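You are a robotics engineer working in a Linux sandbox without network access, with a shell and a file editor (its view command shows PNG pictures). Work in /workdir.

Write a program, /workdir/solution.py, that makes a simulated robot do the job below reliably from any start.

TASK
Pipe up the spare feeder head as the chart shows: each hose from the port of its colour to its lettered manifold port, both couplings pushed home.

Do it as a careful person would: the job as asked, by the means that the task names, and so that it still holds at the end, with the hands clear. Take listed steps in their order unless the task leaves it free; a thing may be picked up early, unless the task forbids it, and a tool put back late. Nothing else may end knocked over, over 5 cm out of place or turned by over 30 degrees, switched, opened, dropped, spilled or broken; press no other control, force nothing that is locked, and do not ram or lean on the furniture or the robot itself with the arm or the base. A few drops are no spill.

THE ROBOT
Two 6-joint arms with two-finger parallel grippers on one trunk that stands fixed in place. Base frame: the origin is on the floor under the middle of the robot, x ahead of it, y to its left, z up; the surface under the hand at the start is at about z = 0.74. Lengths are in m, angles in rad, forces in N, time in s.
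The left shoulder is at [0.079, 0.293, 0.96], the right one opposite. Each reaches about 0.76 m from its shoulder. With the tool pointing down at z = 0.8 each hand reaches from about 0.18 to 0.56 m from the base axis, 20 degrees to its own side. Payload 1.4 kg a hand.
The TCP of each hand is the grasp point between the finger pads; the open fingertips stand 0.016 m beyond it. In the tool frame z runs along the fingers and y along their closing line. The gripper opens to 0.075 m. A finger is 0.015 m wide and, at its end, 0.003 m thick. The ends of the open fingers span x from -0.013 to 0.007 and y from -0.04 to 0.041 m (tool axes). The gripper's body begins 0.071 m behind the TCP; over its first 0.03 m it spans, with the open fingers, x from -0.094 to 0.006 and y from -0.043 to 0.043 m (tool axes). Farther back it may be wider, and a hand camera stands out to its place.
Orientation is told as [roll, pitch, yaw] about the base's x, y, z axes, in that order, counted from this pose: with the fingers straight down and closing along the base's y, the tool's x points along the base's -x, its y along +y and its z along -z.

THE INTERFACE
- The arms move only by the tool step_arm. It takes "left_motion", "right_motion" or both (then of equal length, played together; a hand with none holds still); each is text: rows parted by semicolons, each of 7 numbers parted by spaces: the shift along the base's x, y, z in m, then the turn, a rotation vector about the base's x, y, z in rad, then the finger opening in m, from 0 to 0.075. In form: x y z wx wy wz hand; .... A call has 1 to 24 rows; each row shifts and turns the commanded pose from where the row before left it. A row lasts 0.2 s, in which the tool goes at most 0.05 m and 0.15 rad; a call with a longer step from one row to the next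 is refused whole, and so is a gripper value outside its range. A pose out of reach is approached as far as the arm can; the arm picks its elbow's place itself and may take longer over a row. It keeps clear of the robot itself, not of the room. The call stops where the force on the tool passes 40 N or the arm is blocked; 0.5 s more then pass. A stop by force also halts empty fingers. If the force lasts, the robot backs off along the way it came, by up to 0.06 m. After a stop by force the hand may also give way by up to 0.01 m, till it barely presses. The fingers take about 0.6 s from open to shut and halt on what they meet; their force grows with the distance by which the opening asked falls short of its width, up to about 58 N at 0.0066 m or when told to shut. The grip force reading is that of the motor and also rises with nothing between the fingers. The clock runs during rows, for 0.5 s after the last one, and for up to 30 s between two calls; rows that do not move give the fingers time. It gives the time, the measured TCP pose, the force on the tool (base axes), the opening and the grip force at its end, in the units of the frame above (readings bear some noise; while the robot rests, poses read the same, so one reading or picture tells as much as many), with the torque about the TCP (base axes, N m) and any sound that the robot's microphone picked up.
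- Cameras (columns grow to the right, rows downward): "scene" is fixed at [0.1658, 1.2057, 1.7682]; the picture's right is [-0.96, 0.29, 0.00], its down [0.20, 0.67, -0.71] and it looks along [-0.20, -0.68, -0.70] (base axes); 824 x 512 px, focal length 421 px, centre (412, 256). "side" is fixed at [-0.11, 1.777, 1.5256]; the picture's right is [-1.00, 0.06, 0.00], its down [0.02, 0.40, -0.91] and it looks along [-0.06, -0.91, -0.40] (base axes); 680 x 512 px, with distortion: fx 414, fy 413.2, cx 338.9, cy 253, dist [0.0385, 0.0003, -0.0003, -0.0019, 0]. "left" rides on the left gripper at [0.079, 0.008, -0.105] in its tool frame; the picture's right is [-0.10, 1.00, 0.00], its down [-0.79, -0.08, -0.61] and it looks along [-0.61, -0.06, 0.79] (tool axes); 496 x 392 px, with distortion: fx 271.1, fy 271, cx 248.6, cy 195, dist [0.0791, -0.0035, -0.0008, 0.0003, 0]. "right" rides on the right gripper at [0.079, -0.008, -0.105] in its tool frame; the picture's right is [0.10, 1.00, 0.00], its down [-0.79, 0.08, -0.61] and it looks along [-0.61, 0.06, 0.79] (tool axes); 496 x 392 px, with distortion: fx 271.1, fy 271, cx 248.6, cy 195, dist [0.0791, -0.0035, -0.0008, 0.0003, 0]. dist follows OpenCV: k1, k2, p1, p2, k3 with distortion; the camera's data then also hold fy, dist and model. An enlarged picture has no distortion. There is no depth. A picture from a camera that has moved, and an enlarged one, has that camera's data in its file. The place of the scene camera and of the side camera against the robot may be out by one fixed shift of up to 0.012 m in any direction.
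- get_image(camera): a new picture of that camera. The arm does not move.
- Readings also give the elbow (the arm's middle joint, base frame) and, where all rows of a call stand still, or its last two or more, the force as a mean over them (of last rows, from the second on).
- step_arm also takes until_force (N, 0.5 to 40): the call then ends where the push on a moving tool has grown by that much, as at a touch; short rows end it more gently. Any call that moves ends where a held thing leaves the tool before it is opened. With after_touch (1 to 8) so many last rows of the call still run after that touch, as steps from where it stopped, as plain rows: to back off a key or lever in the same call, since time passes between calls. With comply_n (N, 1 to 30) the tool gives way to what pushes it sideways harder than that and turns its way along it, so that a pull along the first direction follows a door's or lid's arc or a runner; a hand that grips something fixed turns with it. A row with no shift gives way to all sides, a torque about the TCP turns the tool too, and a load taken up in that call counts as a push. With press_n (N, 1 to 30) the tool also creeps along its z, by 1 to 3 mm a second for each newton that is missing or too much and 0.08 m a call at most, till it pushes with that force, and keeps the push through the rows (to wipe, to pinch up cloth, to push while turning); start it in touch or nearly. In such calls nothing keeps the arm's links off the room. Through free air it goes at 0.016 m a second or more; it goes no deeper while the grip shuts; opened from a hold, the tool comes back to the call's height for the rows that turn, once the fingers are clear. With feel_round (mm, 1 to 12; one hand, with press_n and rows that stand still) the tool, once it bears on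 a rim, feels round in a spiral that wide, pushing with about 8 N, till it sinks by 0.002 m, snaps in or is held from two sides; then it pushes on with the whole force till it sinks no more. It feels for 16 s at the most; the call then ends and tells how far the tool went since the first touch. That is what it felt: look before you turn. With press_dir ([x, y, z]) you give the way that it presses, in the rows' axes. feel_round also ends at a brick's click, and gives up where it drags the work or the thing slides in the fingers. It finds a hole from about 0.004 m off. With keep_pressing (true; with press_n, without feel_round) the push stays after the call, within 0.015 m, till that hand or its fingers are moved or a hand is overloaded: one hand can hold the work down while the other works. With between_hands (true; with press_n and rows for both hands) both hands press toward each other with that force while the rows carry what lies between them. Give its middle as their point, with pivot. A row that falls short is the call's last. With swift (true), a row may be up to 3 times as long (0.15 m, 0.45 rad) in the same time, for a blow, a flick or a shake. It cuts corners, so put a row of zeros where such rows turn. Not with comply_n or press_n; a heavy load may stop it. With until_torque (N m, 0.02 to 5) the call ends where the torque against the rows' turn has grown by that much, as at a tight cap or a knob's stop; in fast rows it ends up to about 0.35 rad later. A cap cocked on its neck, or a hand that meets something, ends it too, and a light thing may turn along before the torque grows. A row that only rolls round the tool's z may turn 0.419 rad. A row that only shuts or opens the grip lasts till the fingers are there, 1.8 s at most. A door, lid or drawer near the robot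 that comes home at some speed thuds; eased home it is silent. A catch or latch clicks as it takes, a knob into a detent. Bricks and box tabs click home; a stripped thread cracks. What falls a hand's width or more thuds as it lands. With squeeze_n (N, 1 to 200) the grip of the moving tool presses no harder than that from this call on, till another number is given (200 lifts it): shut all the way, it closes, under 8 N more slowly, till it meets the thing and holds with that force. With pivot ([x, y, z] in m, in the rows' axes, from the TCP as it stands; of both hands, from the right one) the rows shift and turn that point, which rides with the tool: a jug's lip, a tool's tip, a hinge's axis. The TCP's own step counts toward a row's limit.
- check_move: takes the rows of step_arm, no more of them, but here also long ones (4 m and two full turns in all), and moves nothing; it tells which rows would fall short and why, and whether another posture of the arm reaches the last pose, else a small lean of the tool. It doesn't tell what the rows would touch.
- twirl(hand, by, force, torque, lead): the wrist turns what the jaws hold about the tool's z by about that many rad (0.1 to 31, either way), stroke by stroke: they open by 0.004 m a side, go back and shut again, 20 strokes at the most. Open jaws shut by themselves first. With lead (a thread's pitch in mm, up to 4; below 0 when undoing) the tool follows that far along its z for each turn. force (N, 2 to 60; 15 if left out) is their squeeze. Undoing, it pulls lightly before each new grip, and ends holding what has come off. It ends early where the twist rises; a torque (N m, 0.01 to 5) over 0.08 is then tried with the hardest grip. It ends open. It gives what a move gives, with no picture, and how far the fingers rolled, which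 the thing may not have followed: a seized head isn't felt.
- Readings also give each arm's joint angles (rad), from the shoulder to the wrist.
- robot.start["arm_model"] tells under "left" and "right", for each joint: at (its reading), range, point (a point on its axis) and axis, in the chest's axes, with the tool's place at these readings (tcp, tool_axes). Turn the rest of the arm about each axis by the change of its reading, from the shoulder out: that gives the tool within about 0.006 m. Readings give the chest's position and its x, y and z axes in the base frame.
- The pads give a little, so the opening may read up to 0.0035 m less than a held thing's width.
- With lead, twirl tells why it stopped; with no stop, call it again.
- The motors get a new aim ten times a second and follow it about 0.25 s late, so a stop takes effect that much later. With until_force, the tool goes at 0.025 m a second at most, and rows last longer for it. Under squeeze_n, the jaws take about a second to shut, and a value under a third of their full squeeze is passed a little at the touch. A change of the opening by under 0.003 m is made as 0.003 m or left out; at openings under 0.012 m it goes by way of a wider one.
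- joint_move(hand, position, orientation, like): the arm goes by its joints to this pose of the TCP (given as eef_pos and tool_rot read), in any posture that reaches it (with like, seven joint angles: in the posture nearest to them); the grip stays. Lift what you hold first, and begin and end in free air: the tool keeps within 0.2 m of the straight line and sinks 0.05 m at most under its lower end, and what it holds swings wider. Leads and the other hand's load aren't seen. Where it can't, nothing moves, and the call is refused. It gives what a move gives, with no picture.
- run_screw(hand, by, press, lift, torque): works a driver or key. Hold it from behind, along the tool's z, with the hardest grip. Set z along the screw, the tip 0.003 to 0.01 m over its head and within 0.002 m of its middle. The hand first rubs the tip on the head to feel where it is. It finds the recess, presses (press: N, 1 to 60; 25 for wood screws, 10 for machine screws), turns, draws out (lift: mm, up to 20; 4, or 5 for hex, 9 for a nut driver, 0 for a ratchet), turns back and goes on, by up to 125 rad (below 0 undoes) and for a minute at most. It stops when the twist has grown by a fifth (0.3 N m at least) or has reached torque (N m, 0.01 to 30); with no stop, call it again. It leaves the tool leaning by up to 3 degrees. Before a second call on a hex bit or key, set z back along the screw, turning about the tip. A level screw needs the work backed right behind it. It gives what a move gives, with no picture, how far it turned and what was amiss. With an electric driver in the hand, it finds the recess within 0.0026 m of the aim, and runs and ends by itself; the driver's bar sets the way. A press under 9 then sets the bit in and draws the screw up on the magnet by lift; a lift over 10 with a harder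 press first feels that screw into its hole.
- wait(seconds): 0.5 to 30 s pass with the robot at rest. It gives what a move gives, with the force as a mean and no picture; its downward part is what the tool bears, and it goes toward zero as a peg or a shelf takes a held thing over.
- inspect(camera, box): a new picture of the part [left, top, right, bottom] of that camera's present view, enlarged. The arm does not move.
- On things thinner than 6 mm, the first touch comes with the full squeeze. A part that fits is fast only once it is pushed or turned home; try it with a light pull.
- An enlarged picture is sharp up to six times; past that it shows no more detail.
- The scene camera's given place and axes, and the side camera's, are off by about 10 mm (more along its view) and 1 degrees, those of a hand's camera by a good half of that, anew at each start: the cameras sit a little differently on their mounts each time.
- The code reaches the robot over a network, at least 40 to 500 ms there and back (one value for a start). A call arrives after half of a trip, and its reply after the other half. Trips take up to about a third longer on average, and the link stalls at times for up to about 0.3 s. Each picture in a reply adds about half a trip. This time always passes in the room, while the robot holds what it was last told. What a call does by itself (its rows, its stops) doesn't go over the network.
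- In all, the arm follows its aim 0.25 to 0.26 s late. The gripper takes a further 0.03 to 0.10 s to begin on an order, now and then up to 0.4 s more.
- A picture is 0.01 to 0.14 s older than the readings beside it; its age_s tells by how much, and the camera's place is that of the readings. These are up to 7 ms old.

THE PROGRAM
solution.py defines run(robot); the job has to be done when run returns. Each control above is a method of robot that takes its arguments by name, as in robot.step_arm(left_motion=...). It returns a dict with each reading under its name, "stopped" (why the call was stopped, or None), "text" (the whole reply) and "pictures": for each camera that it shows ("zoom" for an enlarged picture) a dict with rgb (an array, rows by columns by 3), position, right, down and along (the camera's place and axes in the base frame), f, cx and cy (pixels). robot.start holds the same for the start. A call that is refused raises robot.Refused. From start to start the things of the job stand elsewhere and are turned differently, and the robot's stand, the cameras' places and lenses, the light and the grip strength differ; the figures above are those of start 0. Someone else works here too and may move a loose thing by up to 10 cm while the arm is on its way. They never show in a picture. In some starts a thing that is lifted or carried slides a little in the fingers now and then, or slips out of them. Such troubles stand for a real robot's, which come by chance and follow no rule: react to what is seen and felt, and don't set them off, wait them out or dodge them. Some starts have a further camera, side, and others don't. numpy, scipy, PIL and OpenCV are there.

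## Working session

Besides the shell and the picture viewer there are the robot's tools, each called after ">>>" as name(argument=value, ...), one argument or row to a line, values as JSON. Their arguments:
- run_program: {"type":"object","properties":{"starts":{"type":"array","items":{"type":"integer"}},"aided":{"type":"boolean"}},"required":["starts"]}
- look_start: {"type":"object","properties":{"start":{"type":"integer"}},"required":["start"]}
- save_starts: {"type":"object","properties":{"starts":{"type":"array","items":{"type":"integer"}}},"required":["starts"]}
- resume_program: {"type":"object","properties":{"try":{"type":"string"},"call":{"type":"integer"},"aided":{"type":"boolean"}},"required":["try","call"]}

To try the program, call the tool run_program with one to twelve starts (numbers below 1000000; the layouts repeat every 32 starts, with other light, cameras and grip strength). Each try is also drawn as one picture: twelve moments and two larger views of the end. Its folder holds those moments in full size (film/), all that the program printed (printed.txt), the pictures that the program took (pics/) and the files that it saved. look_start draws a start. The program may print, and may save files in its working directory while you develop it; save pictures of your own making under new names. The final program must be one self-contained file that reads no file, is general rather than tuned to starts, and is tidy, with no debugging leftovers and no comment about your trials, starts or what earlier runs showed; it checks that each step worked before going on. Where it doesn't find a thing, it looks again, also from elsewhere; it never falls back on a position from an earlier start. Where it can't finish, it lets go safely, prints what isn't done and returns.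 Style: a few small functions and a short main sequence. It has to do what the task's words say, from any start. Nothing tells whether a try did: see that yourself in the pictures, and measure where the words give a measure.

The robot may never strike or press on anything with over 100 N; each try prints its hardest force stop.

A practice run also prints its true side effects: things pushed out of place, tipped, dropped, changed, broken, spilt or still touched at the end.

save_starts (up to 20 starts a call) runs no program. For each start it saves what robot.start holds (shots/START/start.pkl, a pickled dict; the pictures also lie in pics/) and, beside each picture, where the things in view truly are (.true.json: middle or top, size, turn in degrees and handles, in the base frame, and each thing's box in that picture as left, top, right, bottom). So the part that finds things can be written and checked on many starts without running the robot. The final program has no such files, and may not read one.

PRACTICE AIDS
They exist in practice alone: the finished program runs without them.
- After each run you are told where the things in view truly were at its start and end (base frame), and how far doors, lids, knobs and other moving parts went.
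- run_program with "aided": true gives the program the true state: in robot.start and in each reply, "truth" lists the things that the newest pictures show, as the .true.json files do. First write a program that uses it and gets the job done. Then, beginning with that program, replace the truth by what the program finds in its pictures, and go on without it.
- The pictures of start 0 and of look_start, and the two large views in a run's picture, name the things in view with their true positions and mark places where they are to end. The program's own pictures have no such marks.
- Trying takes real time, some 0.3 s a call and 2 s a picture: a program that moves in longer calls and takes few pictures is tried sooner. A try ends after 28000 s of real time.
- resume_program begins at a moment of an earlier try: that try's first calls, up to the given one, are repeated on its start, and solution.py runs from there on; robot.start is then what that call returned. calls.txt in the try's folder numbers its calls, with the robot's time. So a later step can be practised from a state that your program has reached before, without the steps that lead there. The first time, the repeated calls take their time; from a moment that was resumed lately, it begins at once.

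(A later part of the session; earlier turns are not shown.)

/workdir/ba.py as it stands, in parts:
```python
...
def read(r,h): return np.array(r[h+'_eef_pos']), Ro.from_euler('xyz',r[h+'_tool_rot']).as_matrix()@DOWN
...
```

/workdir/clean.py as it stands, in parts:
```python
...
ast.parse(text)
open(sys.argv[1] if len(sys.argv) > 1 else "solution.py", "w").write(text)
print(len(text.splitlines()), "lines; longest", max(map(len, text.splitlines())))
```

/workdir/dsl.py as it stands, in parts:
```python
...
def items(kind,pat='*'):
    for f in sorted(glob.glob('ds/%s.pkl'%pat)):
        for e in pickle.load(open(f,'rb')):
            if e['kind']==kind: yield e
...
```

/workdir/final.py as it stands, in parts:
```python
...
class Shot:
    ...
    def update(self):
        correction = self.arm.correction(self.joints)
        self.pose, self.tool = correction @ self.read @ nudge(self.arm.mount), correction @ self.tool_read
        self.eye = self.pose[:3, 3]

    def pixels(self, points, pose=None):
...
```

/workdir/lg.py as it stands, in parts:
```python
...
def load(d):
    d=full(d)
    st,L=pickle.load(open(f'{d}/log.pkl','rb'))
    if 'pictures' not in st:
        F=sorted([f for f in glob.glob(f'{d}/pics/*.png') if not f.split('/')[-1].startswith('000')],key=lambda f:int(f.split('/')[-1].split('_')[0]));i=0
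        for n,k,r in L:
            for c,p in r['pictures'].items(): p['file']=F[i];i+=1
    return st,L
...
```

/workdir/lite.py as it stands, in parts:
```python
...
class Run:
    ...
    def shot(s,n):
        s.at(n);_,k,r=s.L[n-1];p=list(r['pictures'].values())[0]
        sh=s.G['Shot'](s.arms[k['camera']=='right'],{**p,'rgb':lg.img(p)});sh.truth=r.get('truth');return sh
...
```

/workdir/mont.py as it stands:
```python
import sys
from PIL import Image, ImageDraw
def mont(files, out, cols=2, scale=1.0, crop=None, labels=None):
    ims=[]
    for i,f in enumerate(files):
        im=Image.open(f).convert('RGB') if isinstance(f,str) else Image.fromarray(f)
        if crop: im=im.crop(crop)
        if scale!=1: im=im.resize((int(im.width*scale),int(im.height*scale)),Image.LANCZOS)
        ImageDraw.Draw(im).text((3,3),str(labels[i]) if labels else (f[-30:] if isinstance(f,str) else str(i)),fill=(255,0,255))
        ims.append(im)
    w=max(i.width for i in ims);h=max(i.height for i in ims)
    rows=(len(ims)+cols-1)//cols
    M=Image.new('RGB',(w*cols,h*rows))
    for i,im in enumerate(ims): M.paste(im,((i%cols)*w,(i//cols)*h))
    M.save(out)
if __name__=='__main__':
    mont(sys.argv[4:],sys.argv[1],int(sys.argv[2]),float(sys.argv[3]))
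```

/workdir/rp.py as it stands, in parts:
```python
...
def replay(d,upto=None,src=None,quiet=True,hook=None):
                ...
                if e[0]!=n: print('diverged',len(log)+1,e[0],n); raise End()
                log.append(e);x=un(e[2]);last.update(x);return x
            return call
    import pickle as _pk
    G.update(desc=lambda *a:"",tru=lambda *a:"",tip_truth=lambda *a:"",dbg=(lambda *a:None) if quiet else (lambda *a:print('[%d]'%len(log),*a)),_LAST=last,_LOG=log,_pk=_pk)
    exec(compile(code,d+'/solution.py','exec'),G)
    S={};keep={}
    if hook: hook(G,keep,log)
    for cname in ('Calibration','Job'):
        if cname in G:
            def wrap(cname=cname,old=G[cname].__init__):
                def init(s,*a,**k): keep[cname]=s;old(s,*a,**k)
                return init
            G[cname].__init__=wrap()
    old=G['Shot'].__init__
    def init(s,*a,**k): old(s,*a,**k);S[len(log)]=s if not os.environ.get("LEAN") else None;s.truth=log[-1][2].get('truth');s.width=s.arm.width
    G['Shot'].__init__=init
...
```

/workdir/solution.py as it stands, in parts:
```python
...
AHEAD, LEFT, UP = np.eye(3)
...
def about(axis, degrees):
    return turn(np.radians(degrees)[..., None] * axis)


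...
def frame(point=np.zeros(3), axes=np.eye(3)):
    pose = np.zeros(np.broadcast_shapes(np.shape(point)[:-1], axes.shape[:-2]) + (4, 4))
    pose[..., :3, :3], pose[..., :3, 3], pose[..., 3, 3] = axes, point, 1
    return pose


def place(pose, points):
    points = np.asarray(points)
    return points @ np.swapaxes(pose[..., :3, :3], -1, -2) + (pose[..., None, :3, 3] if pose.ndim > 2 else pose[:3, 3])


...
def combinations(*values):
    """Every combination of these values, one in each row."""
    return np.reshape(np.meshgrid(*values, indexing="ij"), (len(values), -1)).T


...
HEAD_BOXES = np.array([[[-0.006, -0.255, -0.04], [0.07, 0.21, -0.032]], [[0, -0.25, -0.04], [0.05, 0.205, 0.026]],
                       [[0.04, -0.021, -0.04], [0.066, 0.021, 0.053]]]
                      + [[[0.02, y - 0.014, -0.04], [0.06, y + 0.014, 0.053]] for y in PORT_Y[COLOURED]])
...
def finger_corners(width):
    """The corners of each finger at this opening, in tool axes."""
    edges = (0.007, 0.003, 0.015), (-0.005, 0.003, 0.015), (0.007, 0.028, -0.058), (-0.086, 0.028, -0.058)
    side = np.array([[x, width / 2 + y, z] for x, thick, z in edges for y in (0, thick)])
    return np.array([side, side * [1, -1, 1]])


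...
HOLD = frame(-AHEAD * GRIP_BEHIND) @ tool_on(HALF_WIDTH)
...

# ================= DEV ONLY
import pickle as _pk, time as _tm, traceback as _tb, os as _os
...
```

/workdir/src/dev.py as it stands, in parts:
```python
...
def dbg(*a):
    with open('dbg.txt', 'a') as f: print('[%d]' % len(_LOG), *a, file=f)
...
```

```bash
cd /workdir; cat > t81.py <<'E'
import pickle,numpy as np
st,L=pickle.load(open('runs/045_start122/log.pkl','rb'))
for i in range(17,28):
    n,k,r=L[i]
    print(i+1,n,r.get('time'),r.get('right_eef_pos'),r.get('right_tool_rot'),r.get('right_force'),r.get('stopped'),r.get('heard'),{c:p.get('age_s') for c,p in r['pictures'].items()}, r.get('right_joint angles'), len(str(k).split(';')))
    if i in (22,23): print(r['text'][:1500])
print(L[23][2]['pictures']['right'].keys())
print({k:v for k,v in L[23][2]['pictures']['right'].items() if k!='png'})
E
python t81.py
```

```text
18 step_arm 37.9 [0.221, -0.481, 0.9996] [-0.002, -0.098, -0.695] [-0.1, 0.3, -0.3] None None {} [-0.827, -0.035, 0.0, 1.77, 1.311, 1.559, -0.133] 18
19 step_arm 43.1 [0.2984, 0.0307, 0.8733] [0.01, -0.012, 0.002] [0.1, -0.8, 0.3] None None {} [0.866, 0.674, 0.0, 1.347, 1.105, 1.574, 0.864] 23
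20 inspect None None None None None None {'zoom': 0.017} None 1
21 step_arm 44.5 [0.2987, 0.0302, 0.8721] [0.009, -0.01, -0.002] [0.4, 0.0, 0.1] None None {} [0.864, 0.675, 0.0, 1.347, 1.107, 1.574, 0.866] 2
22 inspect None None None None None None {'zoom': 0.024} None 1
23 step_arm 47.7 [0.4736, 0.1531, 0.8817] [0.143, -0.672, -0.044] [-0.9, 0.2, -2.0] None None {} [0.897, 1.196, 0.0, 0.44, 0.953, 1.997, 0.768] 12
time: 47.7
left_eef_pos: [0.214, 0.4665, 0.998]
left_tool_rot: [-0.035, -0.047, 0.694]
left_force: [0.2, 0.5, 1.2]
left_moment: [0.03, 0.0, -0.02]
left_width: 0.0
left_finger_force: 36.5
left_joint angles: [-0.829, -0.042, 0.0, 1.789, 1.353, 1.531, -0.134]
left_elbow: [0.0661, 0.3061, 1.2241]
right_eef_pos: [0.4736, 0.1531, 0.8817]
right_tool_rot: [0.143, -0.672, -0.044]
right_force: [-0.9, 0.2, -2.0]
right_moment: [-0.02, 0.03, -0.01]
right_width: 0.0
right_finger_force: 37.3
right_joint angles: [0.897, 1.196, 0.0, 0.44, 0.953, 1.997, 0.768]
right_elbow: [0.226, -0.0919, 1.057]
right joints allow a turn about the tool's z of: [1.222, 0.0]
chest position: [-0.0002, -0.0, 0.9599]
chest axes: [[1.0, 0.0, 0.0], [0.0, 1.0, 0.0], [0.0, 0.0, 1.0]]
24 get_image None None None None None None {'right': 0.017} None 1
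taken
25 step_arm 51.1 [0.4472, 0.1564, 0.963] [0.28, -0.623, 0.004] [-0.7, 0.1, -0.9] None None {} [0.894, 1.004, 0.0, 0.501, 1.009, 1.838, 0.714] 6
26 get_image None None None None None None {'right': 0.018} None 1
27 step_arm 58.9 [0.4404, 0.1429, 0.933] [0.578, -0.347, -0.791] [1.7, 1.9, -0.3] None None {} [0.888, 0.759, 0.0, 1.094, 0.712, 1.92, 1.47] 12
28 get_image None None None None None None {'right': 0.027} None 1
dict_keys(['position', 'right', 'down', 'along', 'f', 'cx', 'cy', 'fy', 'dist', 'model', 'age_s', 'png'])
{'position': array([0.3465, 0.1358, 0.9121]), 'right': array([-0.1214,  0.9913,  0.0504]), 'down': array([ 0.2306, -0.0212,  0.9729]), 'along': array([ 0.9655,  0.1298, -0.2259]), 'f': 271.1, 'cx': 248.6, 'cy': 195.0, 'fy': 271.0, 'dist': array([ 0.0791, -0.0035, -0.0008,  0.0003,  0.    ]), 'model': 'radial', 'age_s': 0.017}
```

```bash
cd /workdir; cat > t82.py <<'E'
from rp import *
def hook(G,keep,log):
    C=G['Calibration']; old=C.add
    def add(s,shot,seen):
        if len(log)==24: keep['s24']=(shot,dict(seen)); return False
        r=old(s,shot,seen)
        if shot.arm.side=='right': print(len(log),'   ->',r,np.degrees(shot.arm.offsets).round(1),(shot.arm.mount[:3]*1000).round(1),np.degrees(shot.arm.mount[3:]).round(1), np.degrees(shot.arm.play_angle).round(2), s.head[:3,3])
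        return r
    C.add=add
G,S,keep,L=replay('045_start122',hook=hook,quiet=False,upto=35)
sh,seen=keep['s24'];sh.update();print(sh.pixels(G['ports'](keep['Calibration'].head))[list(seen)]-np.array(list(seen.values())))
E
python t82.py; grep -E "sight |spot|spread|set down|unplugged|landings|too costly|find " runs/045_start212/dbg.txt | cut -c1-190 | head -150
```

```text
[7] sighting left [0, 1, 2, 3, 4, 5, 6, 7, 8, 9] 0.3
[9] sighting left [0, 1, 2, 3, 4, 5, 6] 2.1
[11] sighting left [3, 4, 5, 6, 7, 8, 9] 1.0
[13] sighting left [2, 3, 4, 5, 6, 7, 8, 9] 2.3
[15] sighting left [5, 6, 7, 8, 9] 0.9
[17] sighting left [2, 3, 4, 5] 1.9
[26] sighting right [0, 2, 3, 4, 5, 6, 7, 8, 9] 2.2
26    -> True [-1.6  1.3  0.7 -0.1  0.1 -6.2] [-0.3  3.3 -4.2] [-0.1  0.4 -0.2] -0.0 [0.5428 0.2716 0.78  ]
[28] sighting right [5, 6, 7, 8, 9] 1.4
28    -> True [-2.4  1.7 -1.2  2.7 -0.6 -5. ] [-1.   4.  -4.2] [ 0.2  0.6 -0.1] 0.01 [0.5416 0.261  0.78  ]
[30] sighting right [2, 3, 4, 5, 6, 7, 8] 3.4
30    -> True [-2.7  1.5 -1.2  2.6 -1.1 -5.2] [ 0.3  4.6 -4.1] [ 0.4  0.2 -0.2] -0.12 [0.5414 0.2597 0.78  ]
[32] sighting right [4, 5, 6, 7, 8, 9] 2.5
32    -> True [-3.1  1.4 -1.5  3.7 -1.4 -4.7] [ 0.   4.3 -4.2] [ 0.3  0.2 -0.2] -0.15 [0.5408 0.2552 0.7799]
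[34] sighting right [2, 3, 4, 5, 6, 7] 1.8
34    -> True [-3.   1.6 -1.8  3.7 -1.3 -4.7] [-0.1  4.5 -4.2] [ 0.4  0.3 -0.2] -0.16 [0.541  0.2569 0.7799]
[[ -6.0155 -27.8497]
 [ -6.1217 -26.7707]
 [ -6.5808 -25.8634]
 [ -7.5555 -25.1618]
 [ -9.5383 -25.0056]
 [-12.15   -23.8883]
 [-15.8751 -23.9299]]
[49] landings {-1: 0.01, 1: 0.01}
[51] find red [-1, 1] left [0.5015 0.3955 0.746 ] L c1.50 s0.054 [0.563 0.406] h19 z[ 0.3 -0. ] side-1  (0.586 0.431 8 h32 t90) (0.618 0.380 8 h32 t90)
[58] spot [-0.02  0.28 -0.03] -16.0 0.07
[62] set down True 0.0049 None (0.450 0.452 11 h-13 t89) (0.338 0.338 8 h-40 t90)
[64] landings {-1: 0.01, 1: 0.01}
[66] find red [-1, 1] left [0.4357 0.4608 0.7479] L c0.00 s0.025 [0.443 0.452] h-9 z[0.5 0. ] side+1 PLUG (0.445 0.451 8 h-7 t90) (0.338 0.338 8 h-40 t90)
[73] spread 0.75 [0.4005 0.2122] 0.0
[79] sight fit 0.70 hold [ 1.3  0.3 -1.5  0.   0.   0.3]
[97] too costly L c2.12 s0.025 [0.415 0.014] h-26 z[0.5 0.4] side+1 
[97] find red [-1, 1] left [0.4005 0.2522 0.7479] None (0.467 0.032 40 h0 t90) (0.459 0.025 8 h49 t90)
[99] too costly L c1.98 s0.072 [0.374 0.033] h-22 z[0.5 0. ] side+1 
[99] find red [-1, 1] left [0.3811 0.2513 0.7399] None (0.467 0.032 40 h0 t90) (0.459 0.025 8 h49 t90)
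[101] find red [-1, 1] left [0.2995 0.1525 0.7399] None (0.467 0.032 40 h0 t90) (0.459 0.025 8 h49 t90)
[103] find red [-1, 1] left [0.3033 0.3925 0.7399] None (0.467 0.032 40 h0 t90) (0.459 0.025 8 h49 t90)
[105] find red [-1, 1] left [0.3773 0.0113 0.7399] None (0.467 0.032 40 h0 t90) (0.459 0.025 8 h49 t90)
[109] unplugged 0.0159 pop None
[109] landings {-1: 0.01, 1: 0.02}
[109] spot [-0.08  0.1  -0.03] -31.0 0.21
[113] set down True 0.0159 None (0.385 0.277 18 h-30 t91) (0.417 0.283 12 h5 t102)
[115] landings {-1: 0.01, 1: 0.02}
[117] find red [-1, 1] left [0.3771 0.2913 0.7479] L c0.56 s0.025 [0.386 0.282] h-32 z[0.5 0. ] side+1 PLUG (0.383 0.277 19 h-30 t95) (0.417 0.283 8 h5 t90)
[125] spread 1.0 [0.3908 0.2311] 0.0
[131] sight fit 0.67 hold [ 9.8  0.4 -5.5 -4.3  4.3  0.4]
[153] find red [-1, 1] left [0.3908 0.2711 0.7479] L c2.06 s0.054 [0.39 0.04] h-29 z[0.5 0. ] side-1  (0.467 0.033 40 h0 t90) (0.465 0.060 8 h67 t90)
[155] too costly L c3.17 s0.054 [0.387 0.035] h6 z[ 0.5 -0. ] side-1 
[157] find red [-1, 1] left [0.3899 0.0399 0.7433] None (0.467 0.033 40 h0 t90) (0.465 0.060 8 h67 t90)
[159] find red [-1, 1] left [0.3773 0.0113 0.7399] None (0.467 0.033 40 h0 t90) (0.465 0.060 8 h67 t90)
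[161] find red [-1, 1] left [ 0.2967 -0.0275  0.7399] L c1.40 s0.025 [0.428 0.03 ] h-12 z[0.5 0. ] side+1 PLUG (0.467 0.033 40 h0 t90) (0.465 0.060 8 h67 t90)
[172] find red [-1, 1] left [0.4282 0.0305 0.748 ] None (0.467 0.033 40 h0 t90) (0.465 0.056 8 h66 t90)
[174] too costly L c2.19 s0.025 [0.427 0.025] h-9 z[ 0.5 -0.2] side+1 PLUG
[174] find red [-1, 1] left [0.3773 0.0113 0.7399] None (0.467 0.033 40 h0 t90) (0.465 0.056 8 h66 t90)
[176] too costly L c2.64 s0.072 [0.393 0.032] h-5 z[0.5 0. ] side+1 
[176] find red [-1, 1] left [ 0.2967 -0.0275  0.7399] None (0.467 0.033 40 h0 t90) (0.465 0.056 8 h66 t90)
[178] find red [-1, 1] left [0.2995 0.1525 0.7399] None (0.467 0.033 40 h0 t90) (0.465 0.056 8 h66 t90)
[180] too costly L c2.56 s0.054 [0.393 0.036] h-33 z[0.5 0. ] side-1 
[180] find red [-1, 1] left [0.3811 0.2513 0.7399] None (0.467 0.033 40 h0 t90) (0.465 0.056 8 h66 t90)
[184] unplugged 0.0159 pop None
[184] landings {-1: 0.01, 1: 0.03}
[184] spot [-0.08  0.16 -0.03] -16.0 0.41
[188] set down True 0.0159 None (0.386 0.335 17 h-16 t91) (0.416 0.349 12 h21 t103)
[190] landings {-1: 0.01, 1: 0.03}
[199] find raised red [ 0.14 -0.5   0.8 ] None
[202] find red [-1, 1] left [0.3739 0.3417 0.7479] L c0.27 s0.025 [0.412 0.341] h16 z[0.5 0. ] side+1 PLUG (0.384 0.334 19 h-16 t94) (0.416 0.348 8 h18 t90)
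[209] spread 0.5 [0.4102 0.1933] 0.0
[215] sight fit 0.51 hold [ 0.4  0.6 -6.7  0.1 -8.2  0.4]
[229] sight fit 0.49 hold [ 4.4  2.2 -0.2 -1.3 -3.3 -0.9]
[229] spot [-0.14  0.13 -0.03] -46.0 0.62
[233] set down True 0.0159 None (0.322 0.316 22 h-46 t102) (0.353 0.309 8 h-13 t90)
[235] landings {-1: 0.01, 1: 0.09}
[237] find red [-1, 1] left [0.324  0.3304 0.7479] L c0.20 s0.025 [0.35  0.313] h-20 z[0.5 0. ] side+1 PLUG (0.320 0.315 20 h-47 t95) (0.354 0.309 8 h-13 t90)
[244] spread 0.75 [0.4005 0.2122] 0.0
[250] sight fit 0.55 hold [  3.3   1.1  -6.4   1.2 -22.5   0.1]
[250] spot [-0.05 -0.23 -0.03] -1.0 0.69
[254] set down True 0.0159 None (0.403 -0.054 27 h1 t97) (0.429 -0.048 14 h35 t108)
[256] landings {-1: 0.01, 1: 0.1}
[258] find red [-1, 1] left [ 0.3963 -0.059   0.7479] L c0.75 s0.025 [ 0.405 -0.06 ] h3 z[0.5 0. ] side+1 PLUG (0.412 -0.055 9 h1 t86) (0.433 -0.076 8 h14 t90)
[265] spread 1.0 [0.3908 0.2311] 0.0
[271] sight fit 0.71 hold [ 1.7  0.2 -3.   0.1 -3.4  0. ]
[288] find red [-1, 1] left [0.3908 0.2711 0.7479] None (0.466 0.033 40 h0 t90) (0.460 0.030 8 h51 t90)
[290] find red [-1, 1] left [0.3811 0.2513 0.7399] L c2.11 s0.025 [0.415 0.015] h-26 z[0.5 0.4] side+1  (0.466 0.033 40 h0 t90) (0.460 0.030 8 h51 t90)
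[294] find red [-1, 1] left [0.415 0.015 0.748] None (0.466 0.033 40 h0 t90) (0.460 0.030 8 h51 t90)
[296] find red [-1, 1] left [0.3773 0.0113 0.7399] None (0.466 0.033 40 h0 t90) (0.460 0.030 8 h51 t90)
[298] find red [-1, 1] left [ 0.2967 -0.0275  0.7399] None (0.466 0.033 40 h0 t90) (0.460 0.030 8 h51 t90)
[300] find red [-1, 1] left [0.2995 0.1525 0.7399] None (0.466 0.033 40 h0 t90) (0.460 0.030 8 h51 t90)
[303] find red [-1, 1] right [ 0.4241 -0.1995  0.7399] L c2.14 s0.054 [ 0.438 -0.007] h12 z[0.5 0.2] side+1  (0.466 0.033 40 h0 t90) (0.460 0.030 8 h51 t90)
[312] spot [-0.12 -0.   -0.03] 29.0 0.01
[313] set down True 0.0049 None (0.466 0.033 40 h0 t90) (0.355 0.153 8 h179 t90)
[317] find red [-1, 1] left [0.3219 0.1406 0.74  ] None (0.466 0.033 40 h0 t90) (0.375 0.189 12 h111 t69)
[319] find red [-1, 1] left [0.2995 0.1525 0.7399] None (0.466 0.033 40 h0 t90) (0.375 0.189 12 h111 t69)
[321] find red [-1, 1] left [0.3811 0.2513 0.7399] L c1.09 s0.054 [0.399 0.145] h93 z[0. 0.] side+1  (0.466 0.033 40 h0 t90) (0.375 0.189 12 h111 t69)
[328] spot [-0.1  -0.06 -0.03] 14.0 0.01
[329] set down True 0.0043 None (0.466 0.032 40 h0 t90) (0.371 0.115 14 h63 t64)
[333] find red [-1, 1] left [0.3367 0.0984 0.74  ] L c1.00 s0.072 [0.387 0.115] h49 z[0.5 0. ] side+1  (0.466 0.032 40 h0 t90) (0.362 0.168 14 h118 t64)
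[340] spot [-0.16  0.08 -0.03] 59.0 0.12
[341] set down True 0.0041 None (0.466 0.032 40 h0 t90) (0.303 0.240 13 h105 t65)
[347] unplugged 0.0159 pop None
[347] landings {-1: 0.02, 1: 0.13}
[347] spot [-0.05 -0.08 -0.03] -1.0 0.72
[351] set down True 0.0159 None (0.416 0.095 16 h1 t92) (0.181 0.155 -101 h-18 t58)
[353] landings {-1: 0.02, 1: 0.13}
[355] find red [-1, 1] left [0.3986 0.091  0.7479] None (0.135 0.120 -715 h-32 t13) (0.277 0.200 -730 h-23 t81)
[357] find red [-1, 1] left [0.3773 0.0113 0.7399] None (0.135 0.120 -715 h-32 t13) (0.277 0.200 -730 h-24 t82)
[359] find red [-1, 1] left [0.2995 0.1525 0.7399] None (0.135 0.120 -715 h-32 t13) (0.277 0.200 -730 h-24 t81)
[361] find red [-1, 1] left [ 0.2967 -0.0275  0.7399] None (0.135 0.120 -715 h-32 t12) (0.277 0.201 -730 h-20 t80)
[363] find red [-1, 1] left [0.3811 0.2513 0.7399] None (0.135 0.120 -715 h-32 t11) (0.277 0.200 -730 h-17 t80)
[365] find red [-1, 1] left [0.6498 0.1671 0.7399] None (0.135 0.120 -715 h-32 t11) (0.277 0.200 -729 h1 t79)
[368] find red [-1, 1] right [ 0.4241 -0.1995  0.7399] None (0.139 0.121 -715 h-29 t3) (0.269 0.197 -729 h-5 t75)
[371] find red [-1, 1] left [0.3033 0.3925 0.7399] None (0.139 0.121 -715 h-29 t4) (0.269 0.197 -729 h-8 t76)
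[374] find red [-1, 1] right [ 0.624  -0.2026  0.7399] None (0.139 0.121 -715 h-29 t3) (0.269 0.196 -729 h-11 t76)
[377] find red [-1, 1] left [0.4554 0.5301 0.7399] None (0.139 0.121 -715 h-29 t3) (0.269 0.196 -729 h-13 t77)
[379] find red [-1, 1] left [0.6351 0.5073 0.7399] None (0.139 0.121 -715 h-29 t3) (0.269 0.196 -729 h-14 t77)
[387] find raised red [0.2135 0.1855 0.8   ] None
[387] landings {-1: 0.01, 1: 0.01}
[390] find white [-1, 1] right [ 0.3905 -0.227   0.746 ] R c1.10 s0.025 [ 0.51  -0.286] h-19 z[0.5 0. ] side+1  (0.523 -0.217 8 h-11 t90) (0.518 -0.283 8 h-14 t90)
[397] spot [-0.14 -0.41 -0.03] -76.0 0.64
[401] set down True 0.0159 None (0.470 -0.158 8 h-52 t90) (0.329 -0.218 12 h-75 t91)
[403] landings {-1: 0.01, 1: 0.01}
[407] find white [-1, 1] left [ 0.3337 -0.1994  0.7479] L c0.01 s0.025 [ 0.338 -0.207] h-83 z[0.5 0. ] side+1 PLUG (0.470 -0.158 8 h-52 t90) (0.327 -0.218 8 h-82 t90)
[414] spread 0.75 [0.402  0.3072] 0.0
[421] sight fit 0.63 hold [-0.8  0.3 -1.1  0.   1.   0.2]
[439] find white [-1, 1] left [0.402  0.3472 0.7479] L c0.20 s0.025 [0.395 0.276] h42 z[ 0.5 -0. ] side-1 PLUG (0.396 0.291 8 h44 t90) (0.467 0.128 40 h0 t89)
[449] sight fit 0.61 hold [ 0.2  0.  -1.   0.2 -0.2  1.1]
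[464] landings {-1: 0.18, 1: 0.01}
[467] find yellow [1] right [ 0.554  -0.1085  0.746 ] R c1.59 s0.072 [ 0.569 -0.132] h-23 z[0.3 0.2] side-1  (0.621 -0.079 9 h-24 t88) (0.614 -0.155 9 h-32 t91)
[474] spot [-0.05 -0.2  -0.03] -1.0 0.08
[478] set down True 0.0052 None (0.446 -0.102 12 h-173 t70) (0.413 -0.031 15 h179 t90)
[480] landings {-1: 0.18, 1: 0.01}
[483] find yellow [1] left [ 0.3911 -0.1493  0.7479] L c1.30 s0.054 [ 0.418 -0.103] h9 z[ 0.5 -0. ] side-1  (0.447 -0.102 12 h-172 t70) (0.411 -0.035 8 h-177 t90)
[490] spot [-0.05 -0.14 -0.03] -1.0 0.11
[494] set down True 0.0041 None (0.411 0.033 18 h-174 t65) (0.355 -0.016 8 h129 t90)
[496] landings {-1: 0.18, 1: 0.01}
[498] find yellow [1] left [ 0.3929 -0.096   0.7479] None (0.403 0.025 12 h-175 t70) (0.355 -0.015 8 h129 t90)
[502] find yellow [1] right [ 0.4241 -0.1995  0.7399] L c0.00 s0.025 [ 0.353 -0.006] h-52 z[0.5 0. ] side+1 PLUG (0.403 0.025 12 h-175 t70) (0.355 -0.015 8 h129 t90)
[510] spread 0.75 [0.4034 0.3972] 0.0
[516] sight fit 0.68 hold [ 1.6  0.2 -1.5  0.7  0.2  0.2]
[534] find yellow [-1, 1] left [0.4034 0.4372 0.7479] L c1.49 s0.025 [0.445 0.176] h-20 z[0.5 0. ] side+1 PLUG (0.453 0.173 8 h-31 t90) (0.467 0.218 40 h-179 t89)
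[538] find yellow [-1, 1] left [0.4447 0.1763 0.748 ] L c1.18 s0.072 [0.41  0.193] h-45 z[ 0.3 -0. ] side+1  (0.453 0.173 8 h-31 t90) (0.467 0.218 40 h-179 t89)
[545] spot [-0.06  0.26 -0.03] 44.0 0.0
[547] set down True 0.0049 None (0.415 0.419 14 h41 t92) (0.467 0.218 40 h178 t90)
[551] too costly L c3.51 s0.072 [0.419 0.289] h64 z[0. 0.] side+1 
[551] find yellow [-1, 1] left [0.3831 0.3859 0.74  ] None (0.448 0.329 13 h-103 t67) (0.467 0.218 40 h178 t90)
[553] find yellow [-1, 1] left [0.3033 0.3925 0.7399] None (0.448 0.329 13 h-103 t67) (0.467 0.218 40 h178 t90)
[555] too costly L c3.18 s0.072 [0.418 0.294] h67 z[0. 0.] side+1 
[555] find yellow [-1, 1] left [0.3811 0.2513 0.7399] None (0.448 0.329 13 h-103 t67) (0.467 0.218 40 h178 t90)
[557] too costly L c2.57 s0.054 [0.43  0.301] h36 z[-0.  -0.4] side+1 
[557] find yellow [-1, 1] left [0.4554 0.5301 0.7399] None (0.448 0.329 13 h-103 t67) (0.467 0.218 40 h178 t90)
[559] too costly L c2.86 s0.072 [0.425 0.296] h68 z[0. 0.] side+1 
[559] find yellow [-1, 1] left [0.2995 0.1525 0.7399] None (0.448 0.329 13 h-103 t67) (0.467 0.218 40 h178 t90)
[563] unplugged 0.0159 pop None
[563] landings {-1: 0.23, 1: 0.02}
[563] spot [-0.14 -0.41 -0.03] -76.0 0.63
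[568] set down True 0.0159 None (0.251 -0.231 11 h-145 t99) (0.334 -0.225 18 h102 t92)
[570] landings {-1: 0.23, 1: 0.02}
[572] find yellow [1] left [ 0.3337 -0.1994  0.7479] L c0.25 s0.025 [ 0.333 -0.223] h-91 z[0.5 0. ] side+1 PLUG (0.251 -0.230 11 h-148 t99) (0.324 -0.232 9 h-91 t90)
[579] spread 1.0 [0.3937 0.4161] 0.0
[586] sight fit 0.68 hold [ 2.9 -1.6 -2.  15.2  0.6 -0. ]
[604] find yellow [-1, 1] left [0.3937 0.4561 0.7479] L c0.08 s0.025 [0.411 0.397] h50 z[ 0.5 -0. ] side-1 PLUG (0.407 0.412 11 h45 t100) (0.467 0.218 40 h0 t90)
[614] sight fit 0.65 hold [ 2.5  0.3 -1.7 -0.   9.8  0.2]
[614] spot [-0.14  0.2  -0.03] 29.0 0.01
[615] set down True 0.0159 None (0.324 0.368 13 h20 t99) (0.467 0.218 40 h0 t90)
[619] find yellow [-1, 1] left [0.3248 0.3601 0.74  ] L c0.00 s0.025 [0.346 0.374] h67 z[0.5 0. ] side-1 PLUG (0.338 0.390 12 h62 t101) (0.467 0.218 40 h0 t90)
[630] sight fit 0.65 hold [ 1.7  0.2 -0.7 -0.4 11.5 -0.1]
[630] spot [-0.16  0.26 -0.03] 59.0 0.13
[631] set down True 0.0159 None (0.311 0.421 13 h50 t100) (0.467 0.218 40 h-1 t90)
[635] find yellow [-1, 1] left [0.3175 0.4081 0.74  ] L c0.01 s0.025 [0.322 0.406] h80 z[0.5 0. ] side-1 PLUG (0.310 0.423 12 h74 t101) (0.467 0.218 40 h-1 t90)
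[646] sight fit 0.63 hold [ 4.1 -0.  -2.1  1.5 11.5 -0.7]
[646] spot [-0.1   0.16 -0.03] 14.0 0.26
[647] set down True 0.0159 None (0.362 0.333 16 h3 t102) (0.467 0.217 40 h-1 t90)
[651] find yellow [-1, 1] left [0.3622 0.3283 0.74  ] L c0.00 s0.025 [0.388 0.35 ] h53 z[ 0.5 -0. ] side-1 PLUG (0.384 0.364 12 h43 t100) (0.467 0.217 40 h-1 t90)
[661] sight fit 0.63 hold [ 2.1 -1.3 -0.2 12.1 10.8  0.9]
```

```bash
cd /workdir; grep -E "sight |spot|spread|set down|unplugged|landings" runs/045_start212/dbg.txt | cut -c1-150 | awk -F'[][]' '$2>660 && $2<900' | head -50; echo; for d in runs/04[35]_start* runs/036_start*; do grep -H "sight fit" $d/dbg.txt 2>/dev/null; done | python -c "
import sys,re,numpy as np
R=[]
for l in sys.stdin:
    m=re.search(r'runs/(\S+)/dbg.txt:\[(\d+)\] sight fit (\S+) hold \[(.*)\]',l)
    v=[float(x) for x in m[4].split()]
    R.append((m[1],int(m[2]),float(m[3]),v))
print(len(R))
for r in R:
    f,v=r[2],r[3]
    if not (f>0.5 and -10<v[0]<11.5 and v[2]<7 and -17.1<v[4]<9.1) or v[0]>7 or v[4]>6: print(r, 'REJ' if not (f>0.5 and -10<v[0]<11.5 and v[2]<7 and -17.1<v[4]<9.1) else '')
"
```

```text
[661] sight fit 0.63 hold [ 2.1 -1.3 -0.2 12.1 10.8  0.9]
[661] spot [-0.14  0.2  -0.03] 29.0 0.41
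[662] set down True 0.0165 None (0.324 0.367 14 h15 t100) (0.467 0.217 40 h-1 t90)
[668] unplugged 0.0168 pop None
[668] landings {-1: 0.21, 1: 0.05}
[668] spot [-0.05 -0.32 -0.03] -1.0 0.65
[672] set down True 0.0168 None (0.428 0.010 12 h18 t101) (0.415 -0.145 18 h-4 t93)
[674] landings {-1: 0.21, 1: 0.05}
[683] spread 1.0 [0.3896 0.1561] 0.0
[689] sight fit 0.64 hold [ 7.   0.3 -2.9  0.4  8.9  0.5]
[719] unplugged 0.0159 pop None
[719] spread 0.75 [0.3999 0.1747] 0.07
[725] sight fit 0.69 hold [-1.6  0.2 -0.7 -0.1  1.8 -0.1]
[754] unplugged 0.0162 pop None
[754] spread 0.5 [0.4102 0.1933] 0.14
[760] sight fit 0.70 hold [-1.5  0.4 -2.2  0.3  1.2  0. ]
[787] unplugged 0.0159 pop None
[787] landings {-1: 0.33, 1: 0.04}
[787] spot [-0.05 -0.14 -0.03] -1.0 0.51
[792] set down True 0.0159 None (0.415 0.034 17 h-1 t93) (0.240 -0.020 -182 h-40 t6)
[794] landings {-1: 0.33, 1: 0.04}
[829] landings {-1: 0.01, 1: 0.12}
[840] landings {-1: 0.01, 1: 0.12}
[849] spot [-0.05 -0.35 -0.03] -61.0 0.12
[853] set down True 0.0043 None (0.466 -0.112 9 h-14 t88) (0.407 -0.215 8 h-34 t90)
[855] landings {-1: 0.01, 1: 0.12}
[864] spread 0.75 [ 0.397  -0.0103] 0.0
[870] sight fit 0.65 hold [-0.2  0.3  0.2 -0.3  0.1 -0.1]
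[899] sight fit 0.68 hold [ 1.4  0.6 -1.4 -4.7 -0.4  0.3]

440
('043_start82', 79, 0.65, [3.4, -0.4, 1.1, 3.9, 6.1, 0.5]) 
('043_start95', 196, 0.56, [4.2, -2.1, -1.2, 15.9, 13.8, 0.5]) REJ
('043_start95', 335, 0.5, [2.9, 2.9, -0.3, -16.1, 2.5, 0.7]) REJ
('043_start95', 365, 0.55, [6.5, -0.2, -2.1, 0.1, 8.0, 0.5]) 
('043_start95', 378, 0.53, [9.3, -0.0, -4.2, 0.6, 4.9, 0.7]) 
('043_start95', 958, 0.63, [2.6, 2.0, -2.0, -18.2, 10.8, -0.9]) REJ
('043_start95', 979, 0.65, [3.7, -1.8, -2.6, 15.4, 8.9, 0.9]) 
('045_start111', 359, 0.65, [5.7, -0.2, -1.9, 1.4, 8.4, -0.0]) 
('045_start111', 389, 0.67, [-3.3, -0.6, 0.3, 0.1, 6.9, 2.0]) 
('045_start116', 400, 0.67, [5.7, 1.1, 0.7, -5.4, 7.4, -0.1]) 
('045_start116', 523, 0.63, [2.8, 0.2, -2.7, -0.7, 9.4, -0.7]) REJ
('045_start116', 544, 0.49, [8.2, 0.2, -5.1, 3.0, 1.9, 0.8]) REJ
('045_start116', 566, 0.65, [7.5, -1.3, -2.5, 12.0, 11.7, 0.7]) REJ
('045_start116', 588, 0.49, [2.4, 2.9, -4.5, -29.1, 2.7, 0.5]) REJ
('045_start116', 610, 0.62, [4.6, -1.2, -2.6, 14.2, 10.5, 1.2]) REJ
('045_start116', 631, 0.64, [6.5, -1.2, -3.7, 12.1, 11.7, 0.9]) REJ
('045_start116', 653, 0.56, [7.8, -0.7, 0.4, 8.3, 14.0, -0.1]) REJ
('045_start116', 675, 0.63, [1.4, 2.2, -1.6, -15.9, 10.1, -0.8]) REJ
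('045_start116', 775, 0.69, [9.9, 0.1, -2.0, -0.2, -2.7, 0.4]) 
('045_start120', 429, 0.7, [8.1, 0.9, -0.7, -6.7, -1.4, 0.6]) 
('045_start126', 273, 0.65, [0.9, -0.6, -0.9, 1.6, 8.2, 0.7]) 
('045_start126', 286, 0.64, [2.8, -0.5, -2.2, 1.3, 7.4, 0.7]) 
('045_start127', 333, 0.65, [0.3, 1.4, -1.4, -14.3, 7.9, 0.0]) 
('045_start127', 461, 0.63, [2.8, 0.3, -1.0, -5.8, 6.1, 0.3]) 
('045_start127', 558, 0.34, [-5.4, 1.5, 3.0, -25.4, 1.3, 2.0]) REJ
('045_start143', 540, 0.65, [3.8, -0.2, -2.0, 0.1, 7.4, 0.6]) 
('045_start148', 362, 0.66, [8.1, 0.2, -2.1, 0.3, 6.0, -0.3]) 
('045_start154', 359, 0.61, [-4.8, 3.6, 3.1, -19.1, 7.6, 0.4]) 
('045_start154', 377, 0.6, [-3.6, -5.2, 2.3, 25.3, 8.7, 1.1]) 
('045_start159', 130, 0.66, [3.7, -1.9, -2.2, 14.2, 7.3, 1.2]) 
('045_start180', 300, 0.5, [-1.0, 0.6, -3.3, 9.0, 5.2, -0.3]) REJ
('045_start212', 131, 0.67, [9.8, 0.4, -5.5, -4.3, 4.3, 0.4]) 
('045_start212', 229, 0.49, [4.4, 2.2, -0.2, -1.3, -3.3, -0.9]) REJ
('045_start212', 250, 0.55, [3.3, 1.1, -6.4, 1.2, -22.5, 0.1]) REJ
('045_start212', 614, 0.65, [2.5, 0.3, -1.7, -0.0, 9.8, 0.2]) REJ
('045_start212', 630, 0.65, [1.7, 0.2, -0.7, -0.4, 11.5, -0.1]) REJ
('045_start212', 646, 0.63, [4.1, -0.0, -2.1, 1.5, 11.5, -0.7]) REJ
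('045_start212', 661, 0.63, [2.1, -1.3, -0.2, 12.1, 10.8, 0.9]) REJ
('045_start212', 689, 0.64, [7.0, 0.3, -2.9, 0.4, 8.9, 0.5]) 
('036_start62', 123, 0.63, [3.3, -1.1, -6.3, 0.1, -19.5, 1.7]) REJ
('036_start62', 145, 0.61, [3.4, -0.7, -9.3, 1.1, -18.4, 1.7]) REJ
('036_start62', 196, 0.48, [5.2, 5.6, 4.8, -19.2, -3.7, -0.7]) REJ
('036_start65', 160, 0.63, [9.4, 0.4, -7.2, 1.2, -0.3, -0.0]) 
('036_start65', 397, 0.62, [0.9, 0.1, -0.4, -0.2, 8.8, -0.0]) 
('036_start65', 444, 0.44, [-1.8, 1.1, -1.9, -14.0, -15.2, -0.7]) REJ
('036_start68', 291, 0.35, [2.5, 0.3, -2.5, -2.3, 4.1, 0.9]) REJ
```

```bash
cd /workdir; cat > t83.py <<'E'
import numpy as np
code=open('solution.py').read(); code=code[:code.index('# ================= DEV ONLY')]
G={'dbg':lambda *a:None}; exec(code,G); globals().update(G)
def room(x,pitch,z=0,y=0.14):
    hold=frame(HOLD[:3,3]+[x,0,z],about(LEFT,pitch)@HOLD[:3,:3])
    tips,roots=np.split(finger_corners(0.016),2,axis=1)
    P=np.vstack([np.linspace(tips,roots,60).reshape(-1,3),combinations(np.linspace(-0.094,0.006,15),np.linspace(-0.04,0.04,6),[-0.071,-0.1])])
    for gap in np.arange(0.03,-0.02,-0.0005):
        loc=place(frame([-gap,y,0])@hold,P)
        d=np.min([np.maximum(lo-loc,loc-hi).max(axis=-1) for lo,hi in HEAD_BOXES],axis=0).min()
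        if d<0: return gap*1000
for x in (0,0.004,0.007,0.0115):
    print(x,[ (p,round(room(x,p),1),round(room(x,p,-0.003),1)) for p in (-15,0,5,9,12,15)])
E
python t83.py
```

```text
0 [(-15, np.float64(-11.0), np.float64(-11.0)), (0, np.float64(-5.5), np.float64(-5.0)), (5, np.float64(-3.5), np.float64(-3.0)), (9, np.float64(-1.5), np.float64(-0.0)), (12, np.float64(0.5), np.float64(1.0)), (15, np.float64(1.0), np.float64(3.0))]
0.004 [(-15, np.float64(-7.0), np.float64(-7.0)), (0, np.float64(-1.5), np.float64(-1.0)), (5, np.float64(0.5), np.float64(1.0)), (9, np.float64(2.5), np.float64(4.0)), (12, np.float64(4.5), np.float64(5.0)), (15, np.float64(5.0), np.float64(7.0))]
0.007 [(-15, np.float64(-4.0), np.float64(-4.0)), (0, np.float64(1.5), np.float64(2.0)), (5, np.float64(3.5), np.float64(4.0)), (9, np.float64(5.5), np.float64(7.0)), (12, np.float64(7.5), np.float64(8.0)), (15, np.float64(8.0), np.float64(10.0))]
0.0115 [(-15, np.float64(0.5), np.float64(0.5)), (0, np.float64(6.0), np.float64(6.5)), (5, np.float64(8.0), np.float64(8.5)), (9, np.float64(10.0), np.float64(11.5)), (12, np.float64(12.0), np.float64(12.5)), (15, np.float64(12.5), np.float64(14.5))]
```

```bash
cd /workdir; show(){ echo "== $1 $2"; awk -F'[][]' -v a=$2 '$2>=a && $2<a+30' runs/$1/dbg.txt | grep -E "sight|push|regrip|eased|drawn" | awk '{ if ($2=="push") printf "%s:%s%s ", $3, $(NF-5>0?0:0)~/SNAP/?"SNAP":"", ""; else printf "\n%s\n", substr($0,1,110) }' | grep -v '^$'; echo; }; show 043_start95 365; show 043_start95 979; show 045_start111 359; show 045_start116 400; show 045_start212 689; show 045_start116 775; show 045_start148 362; show 045_start212 131
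```

```text
== 043_start95 365
[365] sight fit 0.55 hold [ 6.5 -0.2 -2.1  0.1  8.   0.5]
0: 0: 0: 3: 6: 9: 12: 
[375] eased [ 2.3  0.  -0.3] in 0.3
[376] drawn 0.0159  None
[378] sight fit 0.53 hold [ 9.3 -0.  -4.2  0.6  4.9  0.7]
0: 0: 3: 6: 9: 12: 
[387] eased [-0.5  0.3 -0.7] in 0.6
[388] drawn 0.0159  None
[390] sight fit 0.53 hold [ 4.5 -0.1 -3.1  1.5  3.5  0.7]
0: 0: 

== 043_start95 979
[979] sight fit 0.65 hold [ 3.7 -1.8 -2.6 15.4  8.9  0.9]
0: 0: 0: 0: 3: 3: 6: 9: 9: 12: 15: 19: 19:SNAP 
[995] eased [ 2.  -1.2  1. ] in 10.5

== 045_start111 359
[359] sight fit 0.65 hold [ 5.7 -0.2 -1.9  1.4  8.4 -0. ]
0: 0: 0: 0: 3: 6: 6: 9: 12: 15: 19:SNAP 
[375] eased [-2.7 -1.1  2.3] in 9.4

== 045_start116 400
[400] sight fit 0.67 hold [ 5.7  1.1  0.7 -5.4  7.4 -0.1]
0: 0: 0: 3: 6: 6: 9: 9: 12: 15:SNAP 
[413] eased [-2.6 -1.7  4.3] in 12.3
[427] regrip (0.467 0.218 0.780 h-3 t90) None
[429] drawn 0.016 pop None

== 045_start212 689
[689] sight fit 0.64 hold [ 7.   0.3 -2.9  0.4  8.9  0.5]
0: 0: 3: 6: 9: 9: 9: 12: 15: 19: 23:SNAP 
[703] eased [0.  0.5 0.6] in 10.7
[717] regrip (0.467 0.357 0.780 h0 t91) None

== 045_start116 775
[775] sight fit 0.69 hold [ 9.9  0.1 -2.  -0.2 -2.7  0.4]
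0: 0: 3: 3: 6: 9: 9: 9: 12: 
[787] eased [-0.7 -0.5  3.3] in 5.7
[789] regrip (0.462 -0.057 0.780 h-2 t91) None
15: 15: 19: 23:SNAP 
[795] eased [ 2.4 -1.4  1.2] in 6.5

== 045_start148 362
[362] sight fit 0.66 hold [ 8.1  0.2 -2.1  0.3  6.  -0.3]
0: 3: 3: 6: 9: 9: 12: 
[374] eased [-1.3 -0.4 -0.1] in 6.4
[376] regrip (0.462 0.218 0.779 h-2 t91) None
15: 19: 23:SNAP 
[381] eased [ 0.9 -0.4 -0.5] in 5.3

== 045_start212 131
[131] sight fit 0.67 hold [ 9.8  0.4 -5.5 -4.3  4.3  0.4]
0: 3: 3: 6: 9: 9: 12: 
[141] eased [-0.5  0.3  3.3] in 5.6
[143] regrip (0.462 0.032 0.779 h1 t92) None
15: 19: 19: 23:SNAP 
[149] eased [ 1.3  0.  -0.1] in 6.9
```

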